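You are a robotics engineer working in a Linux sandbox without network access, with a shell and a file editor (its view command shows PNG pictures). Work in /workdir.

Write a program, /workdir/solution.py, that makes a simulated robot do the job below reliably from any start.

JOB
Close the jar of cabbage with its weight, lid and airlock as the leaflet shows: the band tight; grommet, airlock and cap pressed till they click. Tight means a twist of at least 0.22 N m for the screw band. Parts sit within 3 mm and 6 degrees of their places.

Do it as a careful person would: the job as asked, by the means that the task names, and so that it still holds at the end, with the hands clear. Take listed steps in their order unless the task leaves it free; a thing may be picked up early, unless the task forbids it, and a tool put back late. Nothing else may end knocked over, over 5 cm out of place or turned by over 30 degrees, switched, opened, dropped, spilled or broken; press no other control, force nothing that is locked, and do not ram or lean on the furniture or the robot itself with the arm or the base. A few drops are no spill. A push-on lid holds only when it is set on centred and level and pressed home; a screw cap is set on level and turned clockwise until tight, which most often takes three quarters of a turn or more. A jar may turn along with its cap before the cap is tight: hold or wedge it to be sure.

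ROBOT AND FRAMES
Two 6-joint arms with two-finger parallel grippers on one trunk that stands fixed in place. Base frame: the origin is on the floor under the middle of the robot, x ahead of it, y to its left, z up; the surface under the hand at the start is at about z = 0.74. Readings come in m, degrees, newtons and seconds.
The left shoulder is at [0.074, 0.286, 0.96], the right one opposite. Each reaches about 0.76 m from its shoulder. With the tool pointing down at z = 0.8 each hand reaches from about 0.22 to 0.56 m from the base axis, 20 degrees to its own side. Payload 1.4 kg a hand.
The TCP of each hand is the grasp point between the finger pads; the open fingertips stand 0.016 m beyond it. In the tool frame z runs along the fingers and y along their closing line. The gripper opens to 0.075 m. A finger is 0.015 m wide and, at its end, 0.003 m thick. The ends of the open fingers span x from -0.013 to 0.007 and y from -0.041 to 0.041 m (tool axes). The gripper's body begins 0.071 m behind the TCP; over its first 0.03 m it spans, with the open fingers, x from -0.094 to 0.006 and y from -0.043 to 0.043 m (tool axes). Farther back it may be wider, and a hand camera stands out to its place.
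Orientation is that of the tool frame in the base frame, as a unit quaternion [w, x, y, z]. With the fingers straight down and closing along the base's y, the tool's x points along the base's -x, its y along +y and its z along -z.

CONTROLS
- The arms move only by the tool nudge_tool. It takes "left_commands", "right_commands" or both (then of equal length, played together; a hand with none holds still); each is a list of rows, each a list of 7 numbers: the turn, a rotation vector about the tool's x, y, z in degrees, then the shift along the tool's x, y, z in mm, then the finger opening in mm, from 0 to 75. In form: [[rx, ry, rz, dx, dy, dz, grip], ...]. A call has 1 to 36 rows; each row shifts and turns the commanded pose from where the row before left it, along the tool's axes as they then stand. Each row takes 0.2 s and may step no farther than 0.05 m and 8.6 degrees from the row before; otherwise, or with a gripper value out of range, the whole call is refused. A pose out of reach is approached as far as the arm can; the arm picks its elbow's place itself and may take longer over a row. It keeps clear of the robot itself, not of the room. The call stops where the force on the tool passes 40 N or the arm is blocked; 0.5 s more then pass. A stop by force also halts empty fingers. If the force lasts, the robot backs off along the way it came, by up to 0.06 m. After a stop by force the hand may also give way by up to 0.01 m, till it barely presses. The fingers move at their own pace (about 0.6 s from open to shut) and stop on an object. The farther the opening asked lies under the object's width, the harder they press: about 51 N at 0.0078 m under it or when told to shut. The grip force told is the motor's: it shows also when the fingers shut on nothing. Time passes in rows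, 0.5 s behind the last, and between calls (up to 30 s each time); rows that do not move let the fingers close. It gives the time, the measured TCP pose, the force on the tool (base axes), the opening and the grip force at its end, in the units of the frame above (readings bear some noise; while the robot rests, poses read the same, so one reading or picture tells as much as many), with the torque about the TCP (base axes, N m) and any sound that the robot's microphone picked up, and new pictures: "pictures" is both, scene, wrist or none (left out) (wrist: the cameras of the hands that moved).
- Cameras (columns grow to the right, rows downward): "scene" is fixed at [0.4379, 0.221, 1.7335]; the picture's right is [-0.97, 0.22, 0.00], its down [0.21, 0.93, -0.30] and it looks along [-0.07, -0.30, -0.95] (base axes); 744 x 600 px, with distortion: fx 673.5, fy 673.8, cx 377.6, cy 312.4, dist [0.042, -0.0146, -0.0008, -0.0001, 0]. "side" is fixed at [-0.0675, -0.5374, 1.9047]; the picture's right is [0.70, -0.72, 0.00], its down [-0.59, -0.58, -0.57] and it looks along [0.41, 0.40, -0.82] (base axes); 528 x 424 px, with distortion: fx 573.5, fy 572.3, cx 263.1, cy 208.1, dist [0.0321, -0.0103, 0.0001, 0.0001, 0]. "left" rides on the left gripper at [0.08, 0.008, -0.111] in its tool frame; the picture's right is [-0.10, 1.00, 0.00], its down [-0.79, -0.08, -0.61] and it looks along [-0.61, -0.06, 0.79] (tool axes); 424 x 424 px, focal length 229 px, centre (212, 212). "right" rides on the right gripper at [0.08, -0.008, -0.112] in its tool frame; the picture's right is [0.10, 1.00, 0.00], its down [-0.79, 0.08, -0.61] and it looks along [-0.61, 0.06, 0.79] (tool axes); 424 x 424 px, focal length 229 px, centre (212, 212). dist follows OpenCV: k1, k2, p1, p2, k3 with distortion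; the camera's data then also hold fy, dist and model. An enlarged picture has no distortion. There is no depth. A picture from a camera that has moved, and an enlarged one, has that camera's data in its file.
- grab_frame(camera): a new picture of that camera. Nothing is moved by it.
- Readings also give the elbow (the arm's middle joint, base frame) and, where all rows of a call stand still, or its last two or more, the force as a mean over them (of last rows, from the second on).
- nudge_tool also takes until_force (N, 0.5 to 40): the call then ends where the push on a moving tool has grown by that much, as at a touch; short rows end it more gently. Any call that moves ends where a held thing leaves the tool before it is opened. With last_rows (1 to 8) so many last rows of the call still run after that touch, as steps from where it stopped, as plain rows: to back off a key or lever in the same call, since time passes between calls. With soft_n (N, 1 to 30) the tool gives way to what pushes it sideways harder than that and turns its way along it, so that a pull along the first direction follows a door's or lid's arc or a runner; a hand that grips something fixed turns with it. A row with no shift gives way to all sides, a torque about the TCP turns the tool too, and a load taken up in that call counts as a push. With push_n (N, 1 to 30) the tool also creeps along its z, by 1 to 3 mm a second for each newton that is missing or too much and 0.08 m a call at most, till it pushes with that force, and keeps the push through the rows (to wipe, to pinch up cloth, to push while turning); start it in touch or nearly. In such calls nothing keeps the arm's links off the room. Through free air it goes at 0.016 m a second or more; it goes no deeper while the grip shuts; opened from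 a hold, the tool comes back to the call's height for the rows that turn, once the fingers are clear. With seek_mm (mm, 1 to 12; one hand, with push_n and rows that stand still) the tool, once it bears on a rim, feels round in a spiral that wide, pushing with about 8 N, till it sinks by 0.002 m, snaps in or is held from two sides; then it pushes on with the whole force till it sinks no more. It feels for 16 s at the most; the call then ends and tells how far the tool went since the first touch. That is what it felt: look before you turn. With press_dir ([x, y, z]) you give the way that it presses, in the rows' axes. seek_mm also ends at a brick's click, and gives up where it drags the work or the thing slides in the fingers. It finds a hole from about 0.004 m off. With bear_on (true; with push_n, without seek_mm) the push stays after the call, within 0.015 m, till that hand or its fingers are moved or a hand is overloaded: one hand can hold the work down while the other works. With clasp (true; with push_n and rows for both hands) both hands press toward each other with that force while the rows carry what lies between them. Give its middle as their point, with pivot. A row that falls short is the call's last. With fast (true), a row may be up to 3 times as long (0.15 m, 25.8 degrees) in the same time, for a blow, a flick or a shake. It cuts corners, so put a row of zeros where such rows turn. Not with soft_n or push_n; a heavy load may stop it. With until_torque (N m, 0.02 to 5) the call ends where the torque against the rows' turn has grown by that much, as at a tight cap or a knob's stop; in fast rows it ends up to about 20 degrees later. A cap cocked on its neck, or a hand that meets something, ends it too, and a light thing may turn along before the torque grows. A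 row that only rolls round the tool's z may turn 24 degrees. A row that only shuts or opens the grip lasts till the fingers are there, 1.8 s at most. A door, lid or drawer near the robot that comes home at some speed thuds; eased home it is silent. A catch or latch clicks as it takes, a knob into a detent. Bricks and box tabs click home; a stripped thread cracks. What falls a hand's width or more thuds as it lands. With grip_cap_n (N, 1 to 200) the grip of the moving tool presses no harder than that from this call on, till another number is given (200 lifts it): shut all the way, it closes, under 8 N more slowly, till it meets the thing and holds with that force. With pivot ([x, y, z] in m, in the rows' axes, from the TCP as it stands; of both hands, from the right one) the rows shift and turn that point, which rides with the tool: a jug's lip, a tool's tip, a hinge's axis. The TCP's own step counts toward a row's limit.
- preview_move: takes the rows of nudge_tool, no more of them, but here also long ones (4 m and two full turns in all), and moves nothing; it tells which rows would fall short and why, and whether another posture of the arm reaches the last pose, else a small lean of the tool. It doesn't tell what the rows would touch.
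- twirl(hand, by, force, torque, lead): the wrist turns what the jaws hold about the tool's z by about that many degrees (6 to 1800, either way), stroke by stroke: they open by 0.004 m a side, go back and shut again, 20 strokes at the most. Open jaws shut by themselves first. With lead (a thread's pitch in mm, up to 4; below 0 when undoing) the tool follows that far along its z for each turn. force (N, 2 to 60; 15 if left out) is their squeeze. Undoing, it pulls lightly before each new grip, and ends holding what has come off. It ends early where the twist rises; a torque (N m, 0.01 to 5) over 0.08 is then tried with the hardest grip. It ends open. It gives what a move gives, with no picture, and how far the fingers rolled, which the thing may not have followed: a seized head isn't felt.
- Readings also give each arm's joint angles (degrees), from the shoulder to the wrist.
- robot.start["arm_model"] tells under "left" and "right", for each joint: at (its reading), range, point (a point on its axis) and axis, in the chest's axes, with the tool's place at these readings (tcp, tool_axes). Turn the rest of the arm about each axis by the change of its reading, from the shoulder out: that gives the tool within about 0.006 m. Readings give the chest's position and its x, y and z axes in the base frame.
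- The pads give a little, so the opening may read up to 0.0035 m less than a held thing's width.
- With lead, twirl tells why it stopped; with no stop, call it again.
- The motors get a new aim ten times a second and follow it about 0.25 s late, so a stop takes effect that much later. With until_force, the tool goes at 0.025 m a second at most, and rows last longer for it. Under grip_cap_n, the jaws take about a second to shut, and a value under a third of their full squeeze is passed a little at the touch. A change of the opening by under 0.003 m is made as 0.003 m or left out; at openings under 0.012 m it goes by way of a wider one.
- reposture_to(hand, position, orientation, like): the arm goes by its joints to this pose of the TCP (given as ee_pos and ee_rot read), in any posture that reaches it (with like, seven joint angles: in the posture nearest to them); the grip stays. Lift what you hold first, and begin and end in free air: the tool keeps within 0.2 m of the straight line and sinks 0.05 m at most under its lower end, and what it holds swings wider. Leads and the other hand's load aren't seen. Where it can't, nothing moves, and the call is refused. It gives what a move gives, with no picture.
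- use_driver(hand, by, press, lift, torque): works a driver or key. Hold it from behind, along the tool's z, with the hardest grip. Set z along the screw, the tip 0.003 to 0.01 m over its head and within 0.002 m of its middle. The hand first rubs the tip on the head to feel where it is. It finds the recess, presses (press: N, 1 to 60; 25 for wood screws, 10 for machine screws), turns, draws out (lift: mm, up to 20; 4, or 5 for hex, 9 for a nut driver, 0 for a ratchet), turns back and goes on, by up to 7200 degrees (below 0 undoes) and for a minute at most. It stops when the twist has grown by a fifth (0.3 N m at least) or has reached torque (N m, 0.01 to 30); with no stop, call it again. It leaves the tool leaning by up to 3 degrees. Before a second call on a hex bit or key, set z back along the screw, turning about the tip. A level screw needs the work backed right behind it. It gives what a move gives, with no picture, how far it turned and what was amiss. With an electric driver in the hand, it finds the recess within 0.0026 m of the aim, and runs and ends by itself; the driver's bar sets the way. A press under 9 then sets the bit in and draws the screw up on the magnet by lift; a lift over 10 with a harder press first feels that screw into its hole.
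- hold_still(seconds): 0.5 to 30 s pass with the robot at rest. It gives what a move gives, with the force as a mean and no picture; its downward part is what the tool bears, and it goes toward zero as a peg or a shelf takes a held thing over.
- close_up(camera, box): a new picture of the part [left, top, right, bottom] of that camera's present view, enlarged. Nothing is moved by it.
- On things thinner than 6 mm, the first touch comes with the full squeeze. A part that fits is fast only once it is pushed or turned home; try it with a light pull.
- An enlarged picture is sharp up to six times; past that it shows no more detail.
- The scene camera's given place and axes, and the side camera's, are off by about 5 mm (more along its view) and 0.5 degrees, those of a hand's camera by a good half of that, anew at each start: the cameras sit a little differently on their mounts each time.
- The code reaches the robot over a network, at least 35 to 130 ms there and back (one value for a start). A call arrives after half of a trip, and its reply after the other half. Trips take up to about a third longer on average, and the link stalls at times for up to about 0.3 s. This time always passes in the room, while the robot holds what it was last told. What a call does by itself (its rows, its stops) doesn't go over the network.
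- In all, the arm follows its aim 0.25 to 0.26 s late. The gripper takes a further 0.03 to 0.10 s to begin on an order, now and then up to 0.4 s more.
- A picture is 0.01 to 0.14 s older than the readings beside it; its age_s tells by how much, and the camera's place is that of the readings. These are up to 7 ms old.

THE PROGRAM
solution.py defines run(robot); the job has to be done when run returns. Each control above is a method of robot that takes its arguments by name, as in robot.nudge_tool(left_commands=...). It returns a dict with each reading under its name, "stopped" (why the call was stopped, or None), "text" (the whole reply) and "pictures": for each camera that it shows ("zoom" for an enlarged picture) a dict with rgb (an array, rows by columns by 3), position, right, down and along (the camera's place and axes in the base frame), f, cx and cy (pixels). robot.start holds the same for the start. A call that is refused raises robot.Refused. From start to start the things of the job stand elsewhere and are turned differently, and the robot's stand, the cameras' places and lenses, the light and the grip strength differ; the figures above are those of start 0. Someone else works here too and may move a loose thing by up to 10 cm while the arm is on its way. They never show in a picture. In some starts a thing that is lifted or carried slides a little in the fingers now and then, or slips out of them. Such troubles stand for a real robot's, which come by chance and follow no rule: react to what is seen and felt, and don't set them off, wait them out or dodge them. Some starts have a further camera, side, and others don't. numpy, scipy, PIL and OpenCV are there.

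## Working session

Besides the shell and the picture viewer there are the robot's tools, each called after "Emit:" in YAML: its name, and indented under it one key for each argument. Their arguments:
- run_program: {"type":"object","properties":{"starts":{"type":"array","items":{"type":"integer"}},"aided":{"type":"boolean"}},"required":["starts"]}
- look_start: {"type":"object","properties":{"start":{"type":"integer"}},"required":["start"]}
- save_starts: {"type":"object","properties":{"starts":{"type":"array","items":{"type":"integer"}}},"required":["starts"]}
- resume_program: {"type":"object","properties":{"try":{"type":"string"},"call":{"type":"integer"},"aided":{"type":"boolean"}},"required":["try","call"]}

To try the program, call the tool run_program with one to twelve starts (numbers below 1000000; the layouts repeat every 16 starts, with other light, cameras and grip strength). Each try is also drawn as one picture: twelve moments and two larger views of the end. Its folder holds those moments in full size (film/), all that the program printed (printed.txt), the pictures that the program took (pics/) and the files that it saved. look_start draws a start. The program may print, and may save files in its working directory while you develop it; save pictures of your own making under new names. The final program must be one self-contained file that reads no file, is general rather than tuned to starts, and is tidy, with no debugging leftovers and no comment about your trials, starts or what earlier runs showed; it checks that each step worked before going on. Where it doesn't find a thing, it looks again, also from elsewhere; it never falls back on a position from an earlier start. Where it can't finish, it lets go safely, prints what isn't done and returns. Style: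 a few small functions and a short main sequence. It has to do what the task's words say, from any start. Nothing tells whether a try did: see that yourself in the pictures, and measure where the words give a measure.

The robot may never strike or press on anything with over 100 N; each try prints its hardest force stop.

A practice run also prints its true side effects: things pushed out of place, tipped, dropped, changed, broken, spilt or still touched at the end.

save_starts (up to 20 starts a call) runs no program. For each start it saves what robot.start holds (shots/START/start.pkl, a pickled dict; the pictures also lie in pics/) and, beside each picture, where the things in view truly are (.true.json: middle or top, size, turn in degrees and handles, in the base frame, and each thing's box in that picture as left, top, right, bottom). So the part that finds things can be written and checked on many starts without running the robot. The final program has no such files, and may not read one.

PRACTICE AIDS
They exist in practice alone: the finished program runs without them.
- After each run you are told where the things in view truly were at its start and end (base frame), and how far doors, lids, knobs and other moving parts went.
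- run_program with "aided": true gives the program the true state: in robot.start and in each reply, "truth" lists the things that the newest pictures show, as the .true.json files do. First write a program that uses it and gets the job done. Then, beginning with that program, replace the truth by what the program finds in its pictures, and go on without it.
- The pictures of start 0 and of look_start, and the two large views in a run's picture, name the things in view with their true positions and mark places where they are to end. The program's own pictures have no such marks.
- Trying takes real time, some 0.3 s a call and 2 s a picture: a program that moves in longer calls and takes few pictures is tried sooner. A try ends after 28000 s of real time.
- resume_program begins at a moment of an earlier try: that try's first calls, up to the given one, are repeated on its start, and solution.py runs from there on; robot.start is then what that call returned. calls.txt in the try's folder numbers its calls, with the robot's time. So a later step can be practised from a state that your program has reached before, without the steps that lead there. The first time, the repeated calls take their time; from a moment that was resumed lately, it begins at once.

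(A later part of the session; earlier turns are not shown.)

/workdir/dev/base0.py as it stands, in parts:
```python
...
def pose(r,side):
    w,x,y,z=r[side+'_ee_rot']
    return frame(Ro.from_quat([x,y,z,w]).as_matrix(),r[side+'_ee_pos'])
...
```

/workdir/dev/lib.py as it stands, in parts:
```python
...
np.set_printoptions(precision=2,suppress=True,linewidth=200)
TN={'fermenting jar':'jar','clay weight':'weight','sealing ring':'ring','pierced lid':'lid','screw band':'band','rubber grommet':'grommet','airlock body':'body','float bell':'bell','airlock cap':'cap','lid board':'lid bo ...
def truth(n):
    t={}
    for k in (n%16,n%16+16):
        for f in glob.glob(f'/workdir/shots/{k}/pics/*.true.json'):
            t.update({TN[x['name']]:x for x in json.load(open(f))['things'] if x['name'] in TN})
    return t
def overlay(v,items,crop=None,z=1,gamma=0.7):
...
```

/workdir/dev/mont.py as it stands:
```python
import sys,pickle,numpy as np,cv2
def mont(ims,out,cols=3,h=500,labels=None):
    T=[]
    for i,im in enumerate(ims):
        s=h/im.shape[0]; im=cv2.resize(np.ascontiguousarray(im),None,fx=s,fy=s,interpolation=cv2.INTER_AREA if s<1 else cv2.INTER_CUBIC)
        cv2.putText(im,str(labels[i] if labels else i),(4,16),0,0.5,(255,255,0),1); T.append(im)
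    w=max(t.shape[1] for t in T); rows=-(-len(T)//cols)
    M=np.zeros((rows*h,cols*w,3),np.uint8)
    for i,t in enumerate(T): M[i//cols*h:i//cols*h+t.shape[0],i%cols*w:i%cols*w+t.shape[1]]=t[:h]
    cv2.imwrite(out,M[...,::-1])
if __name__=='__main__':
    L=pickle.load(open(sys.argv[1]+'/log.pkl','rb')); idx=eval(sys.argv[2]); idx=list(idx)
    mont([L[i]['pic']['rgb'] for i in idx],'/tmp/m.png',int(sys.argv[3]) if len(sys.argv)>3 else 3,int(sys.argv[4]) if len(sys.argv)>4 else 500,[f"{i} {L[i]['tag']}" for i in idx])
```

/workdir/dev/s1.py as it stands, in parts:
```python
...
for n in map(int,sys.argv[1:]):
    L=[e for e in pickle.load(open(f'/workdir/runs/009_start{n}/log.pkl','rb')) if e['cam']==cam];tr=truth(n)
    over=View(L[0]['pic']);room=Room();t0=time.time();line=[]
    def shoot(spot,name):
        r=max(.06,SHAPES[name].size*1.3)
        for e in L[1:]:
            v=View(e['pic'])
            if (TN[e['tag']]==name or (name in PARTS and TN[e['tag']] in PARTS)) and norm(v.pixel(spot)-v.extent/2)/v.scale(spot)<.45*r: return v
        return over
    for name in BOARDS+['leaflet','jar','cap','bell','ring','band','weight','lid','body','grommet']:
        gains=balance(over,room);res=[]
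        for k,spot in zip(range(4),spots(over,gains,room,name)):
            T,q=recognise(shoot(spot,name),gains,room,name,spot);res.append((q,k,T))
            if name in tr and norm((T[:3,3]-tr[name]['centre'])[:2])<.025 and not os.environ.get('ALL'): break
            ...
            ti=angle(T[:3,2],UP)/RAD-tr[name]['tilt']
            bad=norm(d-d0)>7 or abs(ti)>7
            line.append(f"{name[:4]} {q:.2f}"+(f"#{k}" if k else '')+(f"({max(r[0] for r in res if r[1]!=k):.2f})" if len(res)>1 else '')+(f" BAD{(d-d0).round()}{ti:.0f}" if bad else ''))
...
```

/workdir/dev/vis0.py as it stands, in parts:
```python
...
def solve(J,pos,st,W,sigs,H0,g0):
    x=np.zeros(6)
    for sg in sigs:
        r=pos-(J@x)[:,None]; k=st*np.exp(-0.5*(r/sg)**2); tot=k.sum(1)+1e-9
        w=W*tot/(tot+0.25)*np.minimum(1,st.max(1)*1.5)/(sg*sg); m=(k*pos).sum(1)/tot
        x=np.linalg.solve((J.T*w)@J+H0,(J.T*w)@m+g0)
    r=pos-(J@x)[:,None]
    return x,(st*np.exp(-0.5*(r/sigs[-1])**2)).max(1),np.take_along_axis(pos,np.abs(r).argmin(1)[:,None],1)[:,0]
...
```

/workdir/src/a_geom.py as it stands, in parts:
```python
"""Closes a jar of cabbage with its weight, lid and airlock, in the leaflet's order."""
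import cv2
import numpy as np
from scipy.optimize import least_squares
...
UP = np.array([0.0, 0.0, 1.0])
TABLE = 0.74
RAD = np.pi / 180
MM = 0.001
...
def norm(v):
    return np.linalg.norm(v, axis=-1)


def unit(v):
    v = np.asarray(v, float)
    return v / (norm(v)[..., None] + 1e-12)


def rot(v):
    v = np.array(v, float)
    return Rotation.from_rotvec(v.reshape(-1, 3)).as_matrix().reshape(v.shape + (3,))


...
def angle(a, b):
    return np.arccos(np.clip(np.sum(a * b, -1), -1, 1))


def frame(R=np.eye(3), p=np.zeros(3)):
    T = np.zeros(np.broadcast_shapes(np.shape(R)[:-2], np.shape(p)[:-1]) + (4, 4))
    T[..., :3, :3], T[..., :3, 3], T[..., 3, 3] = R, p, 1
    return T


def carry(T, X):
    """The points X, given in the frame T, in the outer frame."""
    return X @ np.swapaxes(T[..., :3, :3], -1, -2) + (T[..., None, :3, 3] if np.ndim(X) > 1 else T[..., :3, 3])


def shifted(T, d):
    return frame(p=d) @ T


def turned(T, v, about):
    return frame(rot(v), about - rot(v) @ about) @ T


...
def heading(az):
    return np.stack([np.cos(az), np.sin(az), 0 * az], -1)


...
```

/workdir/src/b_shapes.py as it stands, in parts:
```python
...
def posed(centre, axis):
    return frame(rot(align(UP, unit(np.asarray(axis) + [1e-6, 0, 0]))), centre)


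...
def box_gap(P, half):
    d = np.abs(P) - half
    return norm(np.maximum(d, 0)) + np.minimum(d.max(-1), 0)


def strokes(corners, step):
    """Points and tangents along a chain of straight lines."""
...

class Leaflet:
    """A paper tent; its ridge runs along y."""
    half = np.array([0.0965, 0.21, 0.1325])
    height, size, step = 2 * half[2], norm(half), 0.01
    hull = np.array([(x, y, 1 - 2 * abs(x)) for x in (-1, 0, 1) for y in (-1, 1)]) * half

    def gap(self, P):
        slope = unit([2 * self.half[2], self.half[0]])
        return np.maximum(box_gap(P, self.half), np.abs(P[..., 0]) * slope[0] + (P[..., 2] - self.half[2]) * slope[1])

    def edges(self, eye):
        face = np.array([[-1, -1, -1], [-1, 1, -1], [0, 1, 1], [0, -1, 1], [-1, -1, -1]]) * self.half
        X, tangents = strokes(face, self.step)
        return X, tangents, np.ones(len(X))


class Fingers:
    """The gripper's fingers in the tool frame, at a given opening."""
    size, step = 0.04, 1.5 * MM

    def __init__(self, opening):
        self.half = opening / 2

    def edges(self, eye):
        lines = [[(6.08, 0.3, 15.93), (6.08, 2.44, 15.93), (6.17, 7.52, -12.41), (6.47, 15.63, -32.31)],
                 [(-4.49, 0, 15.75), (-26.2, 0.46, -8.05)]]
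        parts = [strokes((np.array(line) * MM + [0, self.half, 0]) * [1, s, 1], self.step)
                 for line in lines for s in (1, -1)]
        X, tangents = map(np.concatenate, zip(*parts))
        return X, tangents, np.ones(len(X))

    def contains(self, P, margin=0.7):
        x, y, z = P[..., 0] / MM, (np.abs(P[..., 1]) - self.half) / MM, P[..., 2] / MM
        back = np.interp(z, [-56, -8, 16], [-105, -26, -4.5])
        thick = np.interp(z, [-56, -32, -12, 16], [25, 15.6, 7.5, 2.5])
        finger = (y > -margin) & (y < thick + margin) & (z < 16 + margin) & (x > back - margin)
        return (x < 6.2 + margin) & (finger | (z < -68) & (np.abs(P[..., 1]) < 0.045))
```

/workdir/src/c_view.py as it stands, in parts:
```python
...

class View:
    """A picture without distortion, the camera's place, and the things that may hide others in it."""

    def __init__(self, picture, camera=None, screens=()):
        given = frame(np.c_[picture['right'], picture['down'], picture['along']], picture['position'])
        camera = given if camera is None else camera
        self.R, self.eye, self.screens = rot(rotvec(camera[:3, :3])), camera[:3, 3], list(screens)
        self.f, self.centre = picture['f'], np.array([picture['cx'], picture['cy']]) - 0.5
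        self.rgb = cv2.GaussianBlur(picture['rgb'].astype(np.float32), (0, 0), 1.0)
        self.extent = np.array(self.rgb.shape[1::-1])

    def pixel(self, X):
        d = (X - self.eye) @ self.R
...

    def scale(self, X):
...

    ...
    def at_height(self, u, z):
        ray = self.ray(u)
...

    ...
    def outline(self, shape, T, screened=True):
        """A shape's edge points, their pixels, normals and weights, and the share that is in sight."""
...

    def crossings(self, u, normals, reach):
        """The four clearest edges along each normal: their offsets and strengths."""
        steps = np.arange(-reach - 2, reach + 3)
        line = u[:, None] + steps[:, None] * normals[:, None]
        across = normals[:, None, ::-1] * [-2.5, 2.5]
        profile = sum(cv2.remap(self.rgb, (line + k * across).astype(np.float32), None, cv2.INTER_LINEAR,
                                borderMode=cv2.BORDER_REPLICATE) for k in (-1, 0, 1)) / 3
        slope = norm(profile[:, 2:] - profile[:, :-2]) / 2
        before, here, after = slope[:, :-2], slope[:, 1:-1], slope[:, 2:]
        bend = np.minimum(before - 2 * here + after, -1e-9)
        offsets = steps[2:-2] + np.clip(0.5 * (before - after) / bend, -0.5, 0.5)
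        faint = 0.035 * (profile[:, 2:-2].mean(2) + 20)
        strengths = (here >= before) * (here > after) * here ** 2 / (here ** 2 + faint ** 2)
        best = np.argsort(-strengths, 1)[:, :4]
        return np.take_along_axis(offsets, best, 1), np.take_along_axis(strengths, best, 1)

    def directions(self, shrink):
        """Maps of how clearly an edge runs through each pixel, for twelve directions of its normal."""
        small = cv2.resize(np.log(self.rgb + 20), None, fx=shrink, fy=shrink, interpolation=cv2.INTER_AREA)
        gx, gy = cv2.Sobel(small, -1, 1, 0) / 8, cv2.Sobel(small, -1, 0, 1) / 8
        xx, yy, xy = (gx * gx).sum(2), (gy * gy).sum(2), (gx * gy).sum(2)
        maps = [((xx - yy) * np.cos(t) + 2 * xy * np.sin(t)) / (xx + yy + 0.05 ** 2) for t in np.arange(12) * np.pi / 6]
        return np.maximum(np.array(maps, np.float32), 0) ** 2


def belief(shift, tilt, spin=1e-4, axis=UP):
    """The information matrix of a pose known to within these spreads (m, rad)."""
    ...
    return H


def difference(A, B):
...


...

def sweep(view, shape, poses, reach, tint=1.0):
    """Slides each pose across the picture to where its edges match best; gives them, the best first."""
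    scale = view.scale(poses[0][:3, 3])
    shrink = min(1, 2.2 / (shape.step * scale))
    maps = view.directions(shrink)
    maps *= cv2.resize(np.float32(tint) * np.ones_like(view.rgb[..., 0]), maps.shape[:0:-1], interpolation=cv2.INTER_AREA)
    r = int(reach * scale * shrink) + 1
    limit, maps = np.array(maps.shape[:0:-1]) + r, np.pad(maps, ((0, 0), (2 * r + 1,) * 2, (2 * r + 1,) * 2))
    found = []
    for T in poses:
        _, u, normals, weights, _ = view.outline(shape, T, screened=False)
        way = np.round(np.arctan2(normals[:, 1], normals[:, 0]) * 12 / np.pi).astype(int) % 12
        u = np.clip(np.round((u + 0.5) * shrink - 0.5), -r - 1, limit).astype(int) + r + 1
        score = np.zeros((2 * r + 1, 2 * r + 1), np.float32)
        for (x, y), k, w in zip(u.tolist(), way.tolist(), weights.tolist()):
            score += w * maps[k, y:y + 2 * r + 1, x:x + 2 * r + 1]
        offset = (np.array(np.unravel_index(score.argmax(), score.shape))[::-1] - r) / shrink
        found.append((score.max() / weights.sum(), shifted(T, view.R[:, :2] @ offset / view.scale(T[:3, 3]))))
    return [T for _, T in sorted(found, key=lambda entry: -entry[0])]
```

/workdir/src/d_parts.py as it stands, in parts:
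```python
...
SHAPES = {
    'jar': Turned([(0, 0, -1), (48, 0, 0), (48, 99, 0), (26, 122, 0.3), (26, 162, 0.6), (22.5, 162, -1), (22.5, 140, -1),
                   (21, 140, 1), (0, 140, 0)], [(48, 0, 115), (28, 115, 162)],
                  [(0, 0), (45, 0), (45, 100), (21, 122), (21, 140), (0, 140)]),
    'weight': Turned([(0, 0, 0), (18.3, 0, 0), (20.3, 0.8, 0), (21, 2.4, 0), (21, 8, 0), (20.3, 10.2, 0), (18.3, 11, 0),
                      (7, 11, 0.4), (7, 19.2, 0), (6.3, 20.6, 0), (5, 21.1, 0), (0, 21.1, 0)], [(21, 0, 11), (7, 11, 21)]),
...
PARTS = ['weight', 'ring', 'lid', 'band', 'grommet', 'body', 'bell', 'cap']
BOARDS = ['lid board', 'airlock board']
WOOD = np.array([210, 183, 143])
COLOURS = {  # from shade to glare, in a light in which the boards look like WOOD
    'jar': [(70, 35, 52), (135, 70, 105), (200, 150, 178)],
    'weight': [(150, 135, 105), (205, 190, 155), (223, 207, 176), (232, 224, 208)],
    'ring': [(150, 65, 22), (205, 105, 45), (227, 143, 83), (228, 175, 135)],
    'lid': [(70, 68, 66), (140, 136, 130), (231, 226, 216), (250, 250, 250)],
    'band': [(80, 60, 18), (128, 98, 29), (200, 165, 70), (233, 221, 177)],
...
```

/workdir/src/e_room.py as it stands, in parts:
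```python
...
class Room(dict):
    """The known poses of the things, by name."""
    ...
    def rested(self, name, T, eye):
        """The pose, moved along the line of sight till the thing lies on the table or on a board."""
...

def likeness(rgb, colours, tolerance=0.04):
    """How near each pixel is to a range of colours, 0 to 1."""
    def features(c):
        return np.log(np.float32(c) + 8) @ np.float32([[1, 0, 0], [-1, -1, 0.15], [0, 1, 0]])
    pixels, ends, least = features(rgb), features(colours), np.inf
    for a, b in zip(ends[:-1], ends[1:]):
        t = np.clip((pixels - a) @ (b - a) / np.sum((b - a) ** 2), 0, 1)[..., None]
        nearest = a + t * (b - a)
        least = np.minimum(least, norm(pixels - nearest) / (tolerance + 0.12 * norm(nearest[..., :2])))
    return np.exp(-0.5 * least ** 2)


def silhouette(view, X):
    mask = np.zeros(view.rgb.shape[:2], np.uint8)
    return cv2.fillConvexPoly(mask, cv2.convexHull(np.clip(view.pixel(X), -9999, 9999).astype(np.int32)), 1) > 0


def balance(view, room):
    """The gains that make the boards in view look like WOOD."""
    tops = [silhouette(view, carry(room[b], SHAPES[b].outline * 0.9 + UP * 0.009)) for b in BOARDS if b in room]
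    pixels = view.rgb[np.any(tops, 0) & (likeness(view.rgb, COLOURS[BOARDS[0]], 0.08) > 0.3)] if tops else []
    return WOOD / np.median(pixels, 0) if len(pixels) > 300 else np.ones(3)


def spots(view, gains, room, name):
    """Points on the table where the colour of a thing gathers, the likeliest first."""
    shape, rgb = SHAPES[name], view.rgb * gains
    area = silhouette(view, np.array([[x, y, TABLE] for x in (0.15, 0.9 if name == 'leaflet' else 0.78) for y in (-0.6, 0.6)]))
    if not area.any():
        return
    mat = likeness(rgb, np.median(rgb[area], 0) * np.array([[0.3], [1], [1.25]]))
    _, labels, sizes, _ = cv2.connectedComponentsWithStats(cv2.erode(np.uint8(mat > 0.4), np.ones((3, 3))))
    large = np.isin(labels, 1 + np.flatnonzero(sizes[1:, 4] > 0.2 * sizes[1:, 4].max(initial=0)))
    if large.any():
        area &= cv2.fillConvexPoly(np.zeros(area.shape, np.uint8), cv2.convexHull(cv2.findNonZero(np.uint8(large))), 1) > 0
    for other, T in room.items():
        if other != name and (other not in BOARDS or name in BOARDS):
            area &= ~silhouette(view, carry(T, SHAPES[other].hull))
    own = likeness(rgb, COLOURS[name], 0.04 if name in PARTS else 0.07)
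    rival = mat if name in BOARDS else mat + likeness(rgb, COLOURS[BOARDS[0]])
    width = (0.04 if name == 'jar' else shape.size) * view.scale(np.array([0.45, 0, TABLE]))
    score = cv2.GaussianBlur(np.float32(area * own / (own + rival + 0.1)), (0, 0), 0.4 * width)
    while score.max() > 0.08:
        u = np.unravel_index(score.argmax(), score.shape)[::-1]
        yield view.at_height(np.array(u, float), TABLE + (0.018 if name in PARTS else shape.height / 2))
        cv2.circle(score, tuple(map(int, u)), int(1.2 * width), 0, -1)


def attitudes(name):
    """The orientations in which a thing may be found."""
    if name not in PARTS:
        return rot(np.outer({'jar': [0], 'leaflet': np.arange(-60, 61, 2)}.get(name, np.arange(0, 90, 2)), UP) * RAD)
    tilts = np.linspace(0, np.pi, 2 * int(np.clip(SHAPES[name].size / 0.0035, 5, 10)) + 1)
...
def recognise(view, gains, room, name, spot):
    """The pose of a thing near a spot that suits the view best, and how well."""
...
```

```bash
cd /workdir; cat > dev/bad.py <<'E'
exec(open('/workdir/dev/lib.py').read())
I=[];B=[]
for f in sorted(glob.glob('/tmp/bad*.pkl')):
    a,b=pickle.load(open(f,'rb'));I+=a;B+=b
k=[i for i in range(len(I)) if len(sys.argv)<2 or any(w in B[i] for w in sys.argv[1:])][:24]
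mont([I[i] for i in k],'/tmp/m.png',6,260,[B[i] for i in k])
E
python3 dev/bad.py
```

```text
(no output)
```

View /tmp/m.png

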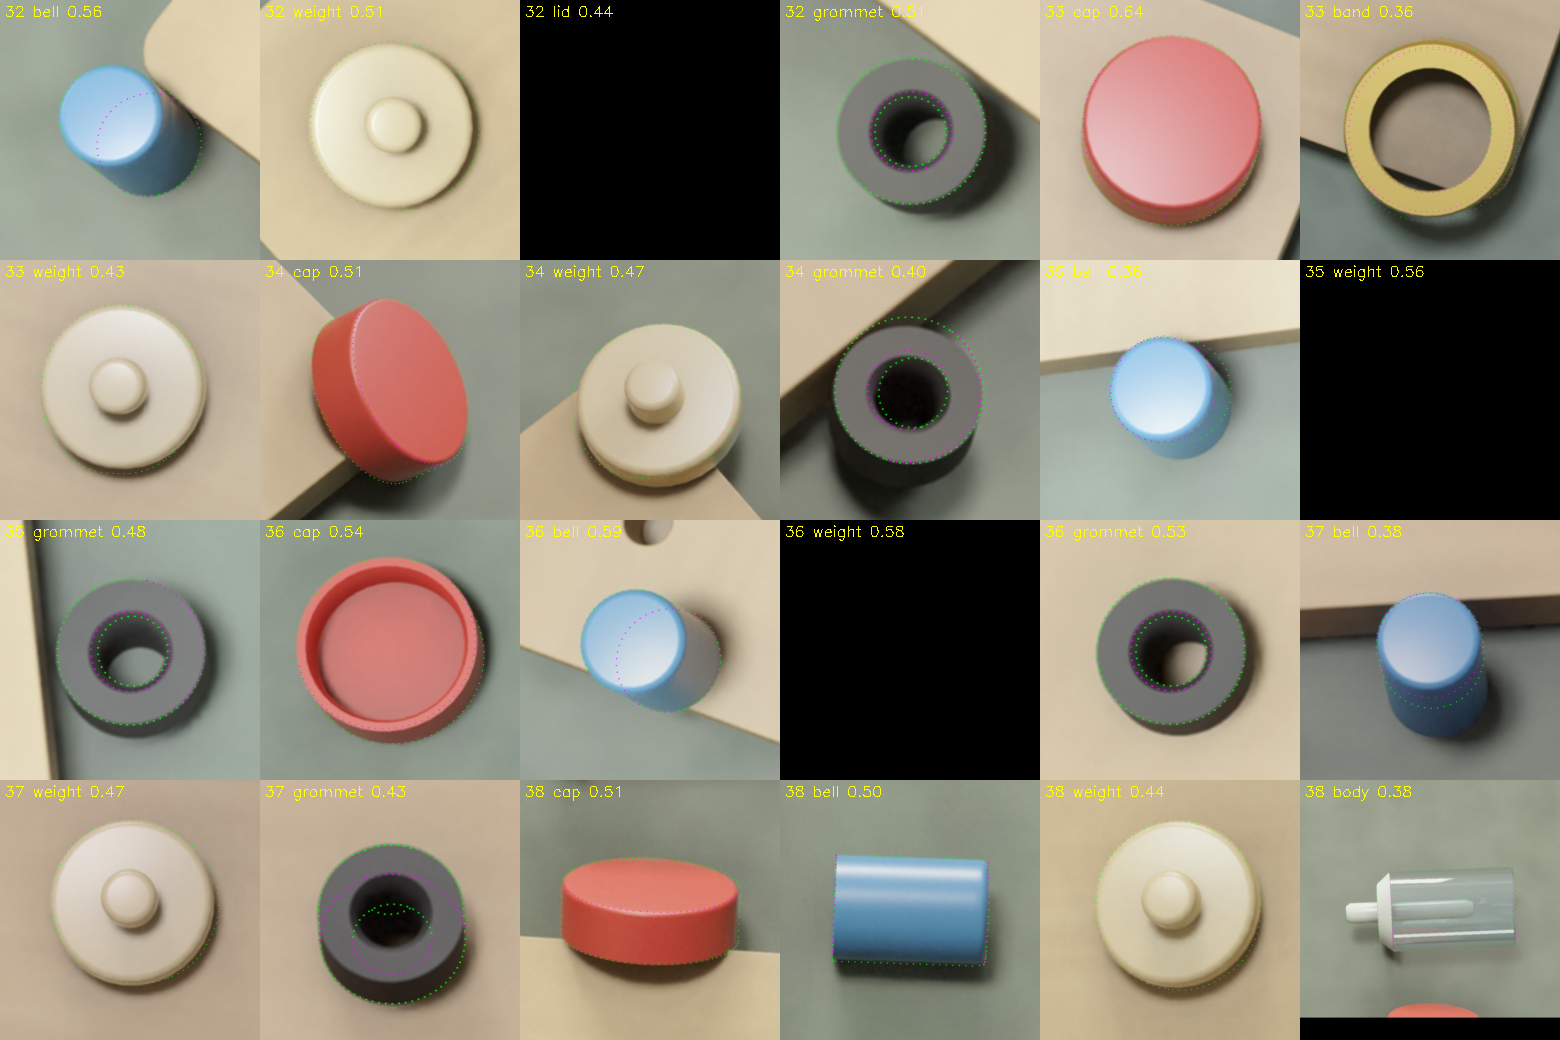

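```bash
cd /workdir; cat > /tmp/a.py <<'E'
exec(open('/workdir/dev/lib.py').read())
ims=[]
for n in (35,36,40):
    L=pickle.load(open(f'/workdir/runs/009_start{n}/log.pkl','rb'));over=View(L[0]['pic']);room=Room()
    for name in BOARDS+['leaflet']:
        g=balance(over,room);room[name]=recognise(over,g,room,name,next(spots(over,g,room,name)))[0]
    im=overlay(over,[(SHAPES[k],T) for k,T in room.items()],gamma=1)
    for k,s in zip(range(4),spots(over,g,room,'weight')): cv2.putText(im,f'{k}',tuple(over.pixel(s).astype(int)),0,.6,(255,0,0),2)
    rgb=over.rgb*g;c=over.pixel(np.array(truth(n)['weight']['centre']));
    m=np.dstack([likeness(rgb,COLOURS['weight']),likeness(rgb,COLOURS['lid']),likeness(rgb,COLOURS['lid board'])])
    ims.append(np.vstack([im,(m*255).astype(np.uint8)]))
mont(ims,'/tmp/m.png',3,900)
E
python3 /tmp/a.py
```

```text
(no output)
```

View /tmp/m.png

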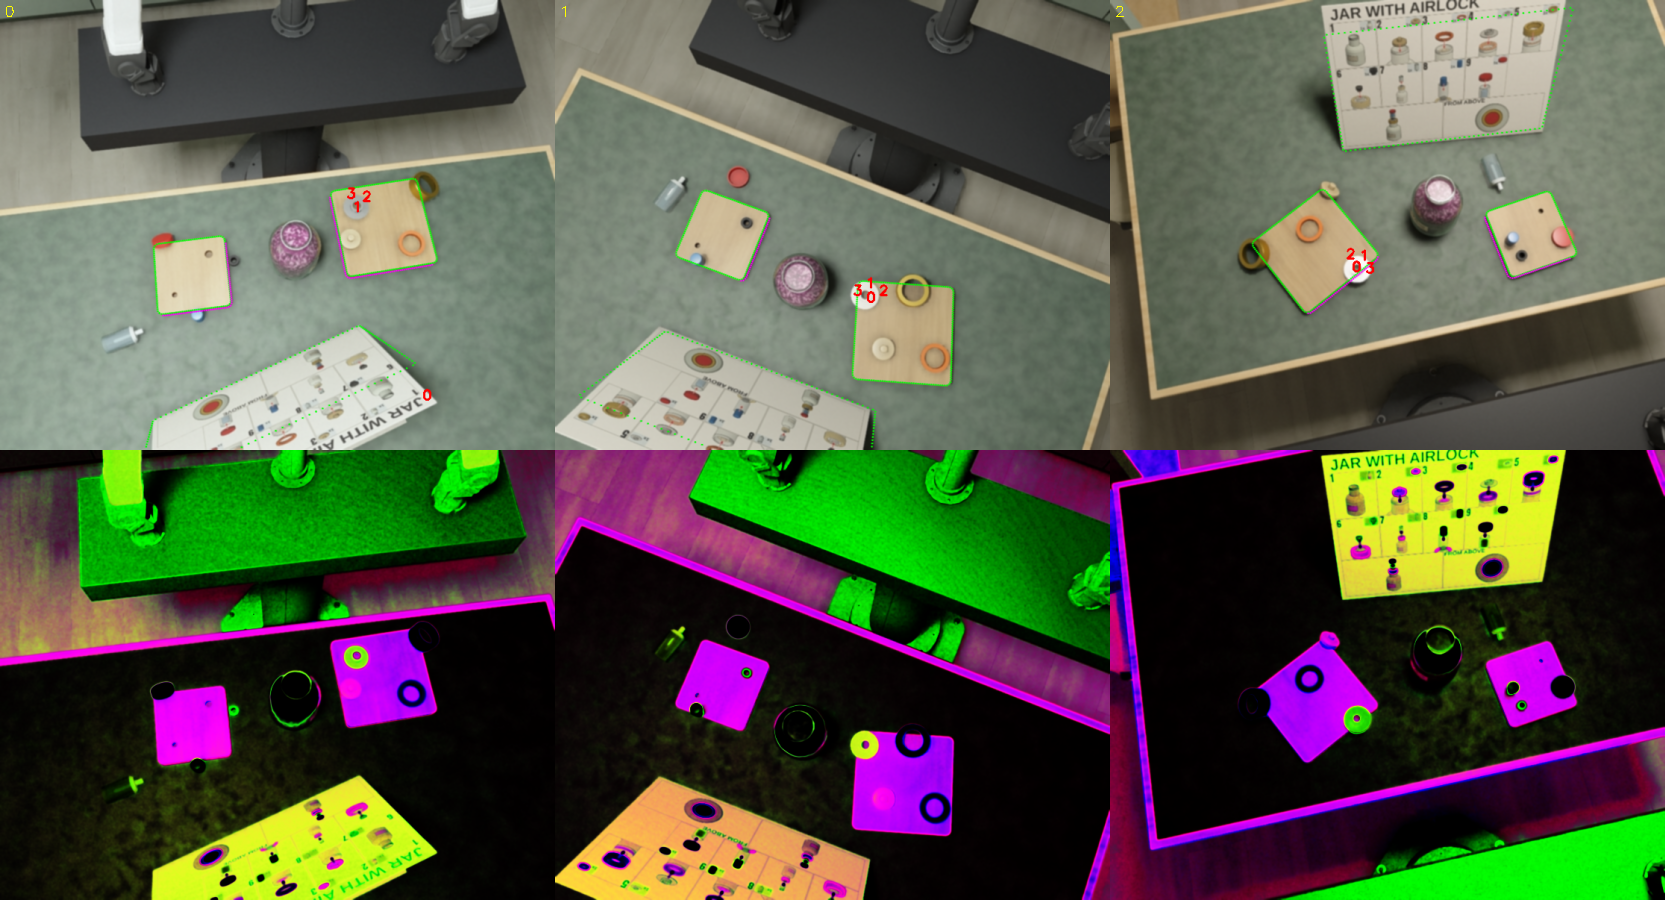

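```bash
cd /workdir; python3 - <<'E'
import re
def sub(f,a,b):
    s=open(f).read();assert a in s,(f,a);open(f,'w').write(s.replace(a,b))
f='src/b_shapes.py'
s=open(f).read();a=s.index('class Leaflet');b=s.index('class Fingers')
s=s[:a]+'''class Leaflet:
    """A sheet that leans back on a prop; its foot runs along y."""
    half = np.array([0.0965, 0.21, 0.1325])
    height, size, step = 2 * half[2], norm(half), 0.01
    hull = np.array([(x, y, z) for x, z in ((-1, -1), (0.39, 1), (1, -1)) for y in (-1, 1)]) * half

    def gap(self, P):
        return np.maximum(box_gap(P, self.half), (P - self.hull[0]) @ unit(np.cross(self.hull[2] - self.hull[0], [0, 1, 0])))

    def edges(self, eye):
        X, tangents = strokes(self.hull[[0, 1, 3, 2, 0]], self.step)
        return X, tangents, np.ones(len(X))


'''+s[b:]
open(f,'w').write(s)
f='src/c_view.py'
sub(f,'''class View:
    """A picture without distortion, the camera's place, and the things that may hide others in it."""

    def __init__(self, picture, camera=None, screens=()):''','''def likeness(rgb, colours, tolerance):
    """How near each pixel is to a range of colours, 0 to 1."""
    def features(c):
        return np.log(np.float32(c) + 8) @ np.float32([[1, 0, 0], [-1, -1, 0.15], [0, 1, 0]])
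    pixels, ends, least = features(rgb), features(colours), np.inf
    for a, b in zip(ends[:-1], ends[1:]):
        nearest = a + np.clip((pixels - a) @ (b - a) / np.sum((b - a) ** 2), 0, 1)[..., None] * (b - a)
        least = np.minimum(least, norm(pixels - nearest) / (tolerance * (1 + 2.5 * norm(nearest[..., :2]))))
    return np.exp(-0.5 * least ** 2)


class View:
    """A picture without distortion, the camera's place, and the things that may hide others in it."""

    def __init__(self, picture, camera=None, screens=(), gains=1.0):''')
sub(f,'''(0, 0), 1.0)
        self.extent = np.array(self.rgb.shape[1::-1])
''','''(0, 0), 1.0) * np.float32(gains)
        self.extent, self.tint = np.array(self.rgb.shape[1::-1]), np.ones_like(self.rgb[..., 0])

    def favour(self, colours):
        """From now on edges count less where none of these colours is near."""
        self.tint = 0.3 + 0.7 * cv2.dilate(np.float32(likeness(self.rgb, colours, 0.07)), np.ones((9, 9)))
        return self
''')
s=open(f).read();a=s.index('    def crossings');b=s.index('    def directions')
s=s[:a]+'''    def crossings(self, u, normals, reach):
        """The four clearest edges along each normal: their offsets and strengths."""
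        steps = np.arange(-reach, reach + 1)
        line = np.float32(u[:, None] + np.arange(-reach - 5, reach + 6)[:, None] * normals[:, None])
        across = np.float32(normals[:, None, ::-1] * [-2.5, 2.5])
        profile = sum(cv2.remap(self.rgb, line + k * across, None, cv2.INTER_LINEAR, borderMode=cv2.BORDER_REPLICATE)
                      for k in (-1, 0, 1)) / 3
        slope = norm(profile[:, 2:] - profile[:, :-2]) / 2
        before, here, after = slope[:, 3:-5], slope[:, 4:-4], slope[:, 5:-3]
        offsets = steps + np.clip(0.5 * (before - after) / np.minimum(before - 2 * here + after, -1e-9), -0.5, 0.5)
        relief = np.maximum(here - np.minimum(slope[:, :-8], slope[:, 8:]), 0) / (profile[:, 5:-5].mean(2) + 40)
        strengths = (here >= before) * (here > after) * relief ** 2 / (relief ** 2 + 0.014 ** 2)
        strengths *= cv2.remap(self.tint, line[:, 5:-5], None, cv2.INTER_NEAREST)
        best = np.argsort(-strengths, 1)[:, :4]
        return np.take_along_axis(offsets, best, 1), np.take_along_axis(strengths, best, 1)

'''+s[b:]
s=s.replace("/ (xx + yy + 0.05 ** 2) for","/ (xx + yy + 0.035 ** 2) for")
s=s.replace("        return np.maximum(np.array(maps, np.float32), 0) ** 2","        return np.maximum(np.float32(maps), 0) ** 2 * cv2.resize(self.tint, xx.shape[::-1], interpolation=cv2.INTER_AREA)")
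a=s.index('def fit');b=s.index('def sweep')
s=s[:a]+'''Match = namedtuple('Match', 'pose share evidence')


def fit(view, shape, T, prior, home=None, slack=1.5 * MM):
    """Moves a shape from T on to the edges in view, held toward home by the prior."""
    home = T if home is None else home
    for stage in (1, 0.55, 0.3, 0.15):
        X, u, normals, weights, _ = view.outline(shape, T)
        if len(X) < 12:
            break
        spread = max(stage * slack * view.scale(T[:3, 3]), 1.0)
        offsets, strengths = view.crossings(u, normals, int(2.5 * spread) + 2)
        d = (X - view.eye) @ view.R
        J = np.c_[normals, -np.sum(normals * d[:, :2], 1) / d[:, 2]] * view.f / d[:, 2:] @ view.R.T
        J, step = np.c_[J, np.cross(X - T[:3, 3], J)], np.zeros(6)
        for s in spread * np.array([1, 1, 0.85, 0.7, 0.7]):
            match = strengths * np.exp(-0.5 * ((offsets - (J @ step)[:, None]) / s) ** 2)
            total = match.sum(1) + 1e-9
            weighted = J.T * weights * total / (total + 0.25) * np.minimum(1, 1.5 * strengths.max(1)) / (9 * s * s)
            step = np.linalg.solve(weighted @ J + prior, weighted @ ((match * offsets).sum(1) / total) + prior @ difference(home, T))
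        T = shifted(turned(T, step[3:], T[:3, 3]), step[:3])
    return judge(view, shape, T)


def judge(view, shape, T):
    """What share of a shape's edges the view shows, and by how much those outweigh the missing ones."""
    X, u, normals, weights, in_sight = view.outline(shape, T)
    if len(X) < 12:
        return Match(T, 0.0, -1.0)
    pitch = shape.step * view.scale(T[:3, 3])
    spread = max(0.13 * pitch, 1.0)
    offsets, strengths = view.crossings(u, normals, int(2.5 * spread) + 2)
    match = (strengths * np.exp(-0.5 * (offsets / spread) ** 2)).max(1)
    apart = u[:, None] - u
    crowd = np.exp(-0.5 * (np.sum(apart * normals, 2) / (1.5 * spread)) ** 2 - 0.5 * (norm(apart) / pitch) ** 2)
    weights = weights / crowd.sum(1)
    return Match(T, match @ weights / weights.sum() * min(1, in_sight / 0.4), (match - 0.3) @ weights * shape.step / shape.size)


'''+s[b:]
s=s.replace("def sweep(view, shape, poses, reach, tint=1.0):","def sweep(view, shape, poses, reach):")
s=re.sub(r"    maps \*= cv2.resize\(np.float32\(tint\).*\n","",s)
open(f,'w').write(s)
sub('src/a_geom.py','import cv2\n','from collections import namedtuple\n\nimport cv2\n')
f='src/e_room.py'
s=open(f).read();a=s.index('def likeness')
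s=s[:a]+'''def silhouette(view, X):
    mask = np.zeros(view.rgb.shape[:2], np.uint8)
    return cv2.fillConvexPoly(mask, cv2.convexHull(np.clip(view.pixel(X), -9999, 9999).astype(np.int32)), 1) > 0


def balance(view, room):
    """The gains that make the boards in view look like WOOD."""
    tops = [silhouette(view, carry(room[b], SHAPES[b].hull)) for b in BOARDS if b in room]
    pixels = view.rgb[np.any(tops, 0) & (likeness(view.rgb, COLOURS[BOARDS[0]], 0.08) > 0.3)] if tops else []
    return WOOD / np.median(pixels, 0) if len(pixels) > 300 else np.ones(3)


def plain(view, region, tolerance):
    """How near each pixel is to the commonest colour of a region, in light or shade."""
    return likeness(view.rgb, np.median(view.rgb[region], 0) * np.array([[0.3], [1.1]]), tolerance)


def spots(view, room, name):
    """Points on the table where the colour of a thing stands out, the likeliest first."""
    shape, far = SHAPES[name], 0.9 if name == 'leaflet' else 0.78
    area = silhouette(view, np.array([[x, y, TABLE] for x in (0.15, far) for y in (-0.6, 0.6)]))
    if not area.any():
        return
    background = plain(view, area, 0.04)
    _, labels, sizes, _ = cv2.connectedComponentsWithStats(cv2.erode(np.uint8(background > 0.4), np.ones((3, 3))))
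    large = np.isin(labels, 1 + np.flatnonzero(sizes[1:, 4] > 0.2 * sizes[1:, 4].max(initial=0)))
    if large.any():
        area &= cv2.fillConvexPoly(np.zeros(area.shape, np.uint8), cv2.convexHull(cv2.findNonZero(np.uint8(large))), 1) > 0
    for other, T in room.items():
        covered = silhouette(view, carry(T, SHAPES[other].hull * 1.08))
        if other in BOARDS and name not in BOARDS and covered.any():
            background = np.maximum(background, plain(view, covered, 0.025) * cv2.dilate(np.uint8(covered), np.ones((7, 7))))
        elif other != name:
            area &= ~covered
    width = (0.04 if name == 'jar' else shape.size) * view.scale(np.array([0.45, 0, TABLE]))
    score = area * likeness(view.rgb, COLOURS[name], 0.045 if name in PARTS else 0.07) * (1 - background)
    score = cv2.GaussianBlur(np.float32(score), (0, 0), 0.45 * width)
    while score.max() > 0.06:
        u = np.unravel_index(score.argmax(), score.shape)[::-1]
        yield view.at_height(np.array(u, float), TABLE + (0.018 if name in PARTS else shape.height / 2))
        cv2.circle(score, tuple(map(int, u)), int(1.5 * width), 0, -1)


def attitudes(name):
    """The orientations in which a thing may be found."""
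    if name not in PARTS:
        return rot(np.outer({'jar': [0], 'leaflet': np.arange(-60, 61, 2)}.get(name, np.arange(0, 90, 2)), UP) * RAD)
    tilts = np.linspace(0, np.pi, 2 * int(np.clip(SHAPES[name].size / 0.0035, 5, 10)) + 1)
    axes = [np.sin(t) * heading(az) + np.cos(t) * UP for t in tilts
            for az in np.linspace(0, 2 * np.pi, 1 + int(2 * len(tilts) * np.sin(t)), endpoint=False)]
    return posed(np.zeros(3), np.array(axes))[:, :3, :3]


def polish(view, room, name, T):
    """Fits a thing that rests on the table to a view from afar; square poses count for more than slanted ones."""
    shape = SHAPES[name]
    if name not in PARTS:
        prior = belief([0.02, 0.02, 1e-4], 1e-4, 1e-4 if name == 'jar' else 0.1)
        return fit(view, shape, room.rested(name, T, view.eye), prior, slack=shape.step)
    if abs(T[2, 2]) < 0.999:
        T = fit(view, shape, T, belief(0.006, 0.2, axis=T[:3, 2]), slack=2 * MM).pose
    axis, sway, odds = T[:3, 2], 0.1, 0.8
    if abs(axis[2]) > np.cos(12 * RAD):
        axis, sway, odds = UP * np.sign(axis[2]), 0.005, 1.0 if axis[2] > 0 else 0.9
    elif abs(axis[2]) < np.sin(20 * RAD) and shape.height > shape.radius:
        axis, sway, odds = unit(axis * [1, 1, 0]), 0.02, 1.0
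    T = room.rested(name, posed(T[:3, 3], axis), view.eye)
    match = fit(view, shape, T, belief([0.01, 0.01, 0.001], sway, axis=axis))
    return match._replace(evidence=match.evidence - (1 - odds) * abs(match.evidence))


def recognise(view, room, name, spot):
    """The pose of a thing near a spot that suits the view best."""
    shape = SHAPES[name]
    if name == 'leaflet':
        view.rgb = cv2.morphologyEx(view.rgb, cv2.MORPH_CLOSE, np.ones((9, 9)))
    if name not in ('body', 'jar'):
        view.favour(COLOURS[name])
    poses = sweep(view, shape, frame(attitudes(name), spot), min(0.9 * shape.size, 0.15))
    tried = [T for T in poses if abs(T[2, 2]) > 0.999 and name in PARTS]
    for T in poses[:80]:
        if len(tried) < (14 if name in PARTS else 4) and all(norm(difference(T, S) * np.repeat([250, 3], 3)) > 1 for S in tried):
            tried.append(T)
    return max((polish(view, room, name, T) for T in tried), key=lambda match: match.evidence)


'''
open(f,'w').write(s)
f='dev/s1.py'
sub(f,"v=View(e['pic'])","v=View(e['pic'],gains=gains)")
sub(f,"        return over","        return View(L[0]['pic'],gains=gains)")
sub(f,"gains=balance(over,room);res=[]","gains=balance(View(L[0]['pic']),room);over=View(L[0]['pic'],gains=gains);res=[]")
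sub(f,"spots(over,gains,room,name)","spots(over,room,name)")
sub(f,"T,q=recognise(shoot(spot,name),gains,room,name,spot)","T,q,ev=recognise(shoot(spot,name),room,name,spot)")
sub(f,"'weight','lid','body'","'lid','weight','body'")
sub(f,"norm(d-d0)>7","norm(d-d0)>11")
E
cat > dev/s1.sh <<'E'
cd /workdir; export OMP_NUM_THREADS=1 OPENBLAS_NUM_THREADS=1; rm -f /tmp/bad*.pkl; python3 dev/s1.py 32 33 34 35 36 37 & python3 dev/s1.py 38 39 40 42 43 46; wait
E
bash dev/s1.sh
```

```text
38 17 lid  0.70 airl 0.77 leaf 0.55 jar 0.30 cap 0.69 bell 0.49 ring 0.61 band 0.51 lid 0.60 weig 0.54 BAD[-4. -0.  3.]154 body 0.66 grom 0.73
32 22 lid  0.81 airl 0.89 leaf 0.45 jar 0.41 cap 0.78 bell 0.58#1(0.49) BAD[-2.  3.  4.]37 ring 0.78 band 0.59 lid 0.57#2(0.47) BAD[ 274. -242.    5.]39 weig 0.67 BAD[2. 1. 3.]157 body 0.64 grom 0.60 BAD[-2. -1.  3.]16
39 15 lid  0.83 airl 0.95 leaf 0.53 BAD[21.  8. -1.]0 jar 0.45 cap 0.61 bell 0.53 ring 0.84 band 0.78 lid 0.67 weig 0.70 body 0.67 grom 0.46
33 17 lid  0.84 airl 0.92 leaf 0.43 jar 0.36 cap 0.57 bell 0.49 ring 0.76 band 0.48#1(0.21) lid 0.65 weig 0.62 BAD[-1.  4.  3.]150 body 0.62 grom 0.58
40 16 lid  0.78 airl 0.88 leaf 0.68 jar 0.42 cap 0.58 bell 0.44 ring 0.73 band 0.51 lid 0.70 weig 0.62#2(0.59) body 0.70 grom 0.59 BAD[ 3.  1. 10.]15
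34 14 lid  0.76 airl 0.83 leaf 0.58 jar 0.44 cap 0.67 BAD[-7.  4. 14.]1 bell 0.56 ring 0.72 band 0.70 lid 0.65 weig 0.60 body 0.66 grom 0.49 BAD[-1. -2. 12.]45
42 13 lid  0.78 airl 0.78 leaf 0.64 jar 0.33 cap 0.53 bell 0.40 ring 0.69 band 0.50 lid 0.55 weig 0.52 body 0.62 grom 0.67 BAD[ 0.  2. 10.]13
35 13 lid  0.78 airl 0.86 leaf 0.60 jar 0.35 cap 0.75 bell 0.50 ring 0.79 band 0.66 lid 0.68 weig 0.66 BAD[1. 0. 3.]141 body 0.68 grom 0.59 BAD[-2.  0.  3.]15
43 14 lid  0.77 airl 0.79 leaf 0.67 jar 0.41 cap 0.53 bell 0.52 BAD[-3.  2.  3.]35 ring 0.68 band 0.60 lid 0.65 weig 0.54 body 0.77 grom 0.62 BAD[-3.  3. 10.]12
36 19 lid  0.88 airl 0.90 leaf 0.57 jar 0.42 cap 0.56 bell 0.59 ring 0.79 band 0.74#1(0.24) lid 0.78 weig 0.70 BAD[-2. -0.  2.]156 body 0.64 grom 0.63 BAD[ 0. -2. 10.]15
46 26 lid  0.73 airl 0.86 leaf 0.58 jar 0.38 cap 0.58 bell 0.74 ring 0.71 band 0.63 lid 0.67 weig 0.66 body 0.77 grom 0.44(0.43) BAD[-132.  118.   13.]-127
37 26 lid  0.82 airl 0.86 leaf 0.57 jar 0.37 cap 0.73 bell 0.48 ring 0.82 band 0.65 lid 0.73 weig 0.58 BAD[-2.  2.  3.]156 body 0.61 grom 0.46
```

```bash
cd /workdir; cat > dev/s2.py <<'E'
exec(open('/workdir/dev/lib.py').read())
ims=[];lab=[]
def dots(v,sh,T,crop=1.25,size=330):
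    z=size/(2*crop*sh.size*v.scale(T[:3,3]));c=v.pixel(T[:3,3]);A=np.array([[z,0,size/2-c[0]*z],[0,z,size/2-c[1]*z]])
    im=cv2.warpAffine(np.clip(255*(v.rgb/255)**.8,0,255).astype(np.uint8),A,(size,size),flags=cv2.INTER_CUBIC)
    X,u,n,w,_=v.outline(sh,T);sp=max(.13*sh.step*v.scale(T[:3,3]),1);o,s=v.crossings(u,n,int(2.5*sp)+2);m=(s*np.exp(-.5*(o/sp)**2)).max(1)
    for p,k in zip(u@A[:,:2].T+A[:,2],m): cv2.circle(im,tuple(np.round(p*16).astype(int)),22,(int(255*(1-k)),int(255*k),0),-1,cv2.LINE_AA,4)
    return im
for a in sys.argv[1:]:
    n,name=a.split(':');n=int(n)
    L=[e for e in pickle.load(open(f'/workdir/runs/009_start{n}/log.pkl','rb')) if e['cam']=='scene'];tr=truth(n);room=Room();over=View(L[0]['pic'])
    for b in BOARDS: room[b]=recognise(over,room,b,np.array(tr[b]['centre'])).pose
    g=balance(over,room);v=View([e for e in L if TN.get(e['tag'])==name][0]['pic'],gains=g);c=np.array(tr[name]['centre']);sh=SHAPES[name]
    best=recognise(v,room,name,c);ti=tr[name]['tilt']*RAD
    P=[posed(c,np.sin(ti)*heading(p)+np.cos(ti)*UP) for p in np.arange(0,6.28,0.2 if np.sin(ti)>.01 else 7)]
    true=max((polish(v,room,name,T) for T in sweep(v,sh,P,0.018)[:4]),key=lambda m:m.evidence)
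    for m in(best,true): ims.append(dots(v,sh,m.pose));lab.append(f'{a} t{angle(m.pose[:3,2],UP)/RAD:.0f} {m.share:.2f} {m.evidence:.2f}')
mont(ims,'/tmp/m.png',6,300,lab)
E
python3 dev/s2.py 32:weight 32:grommet 32:bell 32:lid 46:grommet 34:grommet
```

```text
(no output)
```

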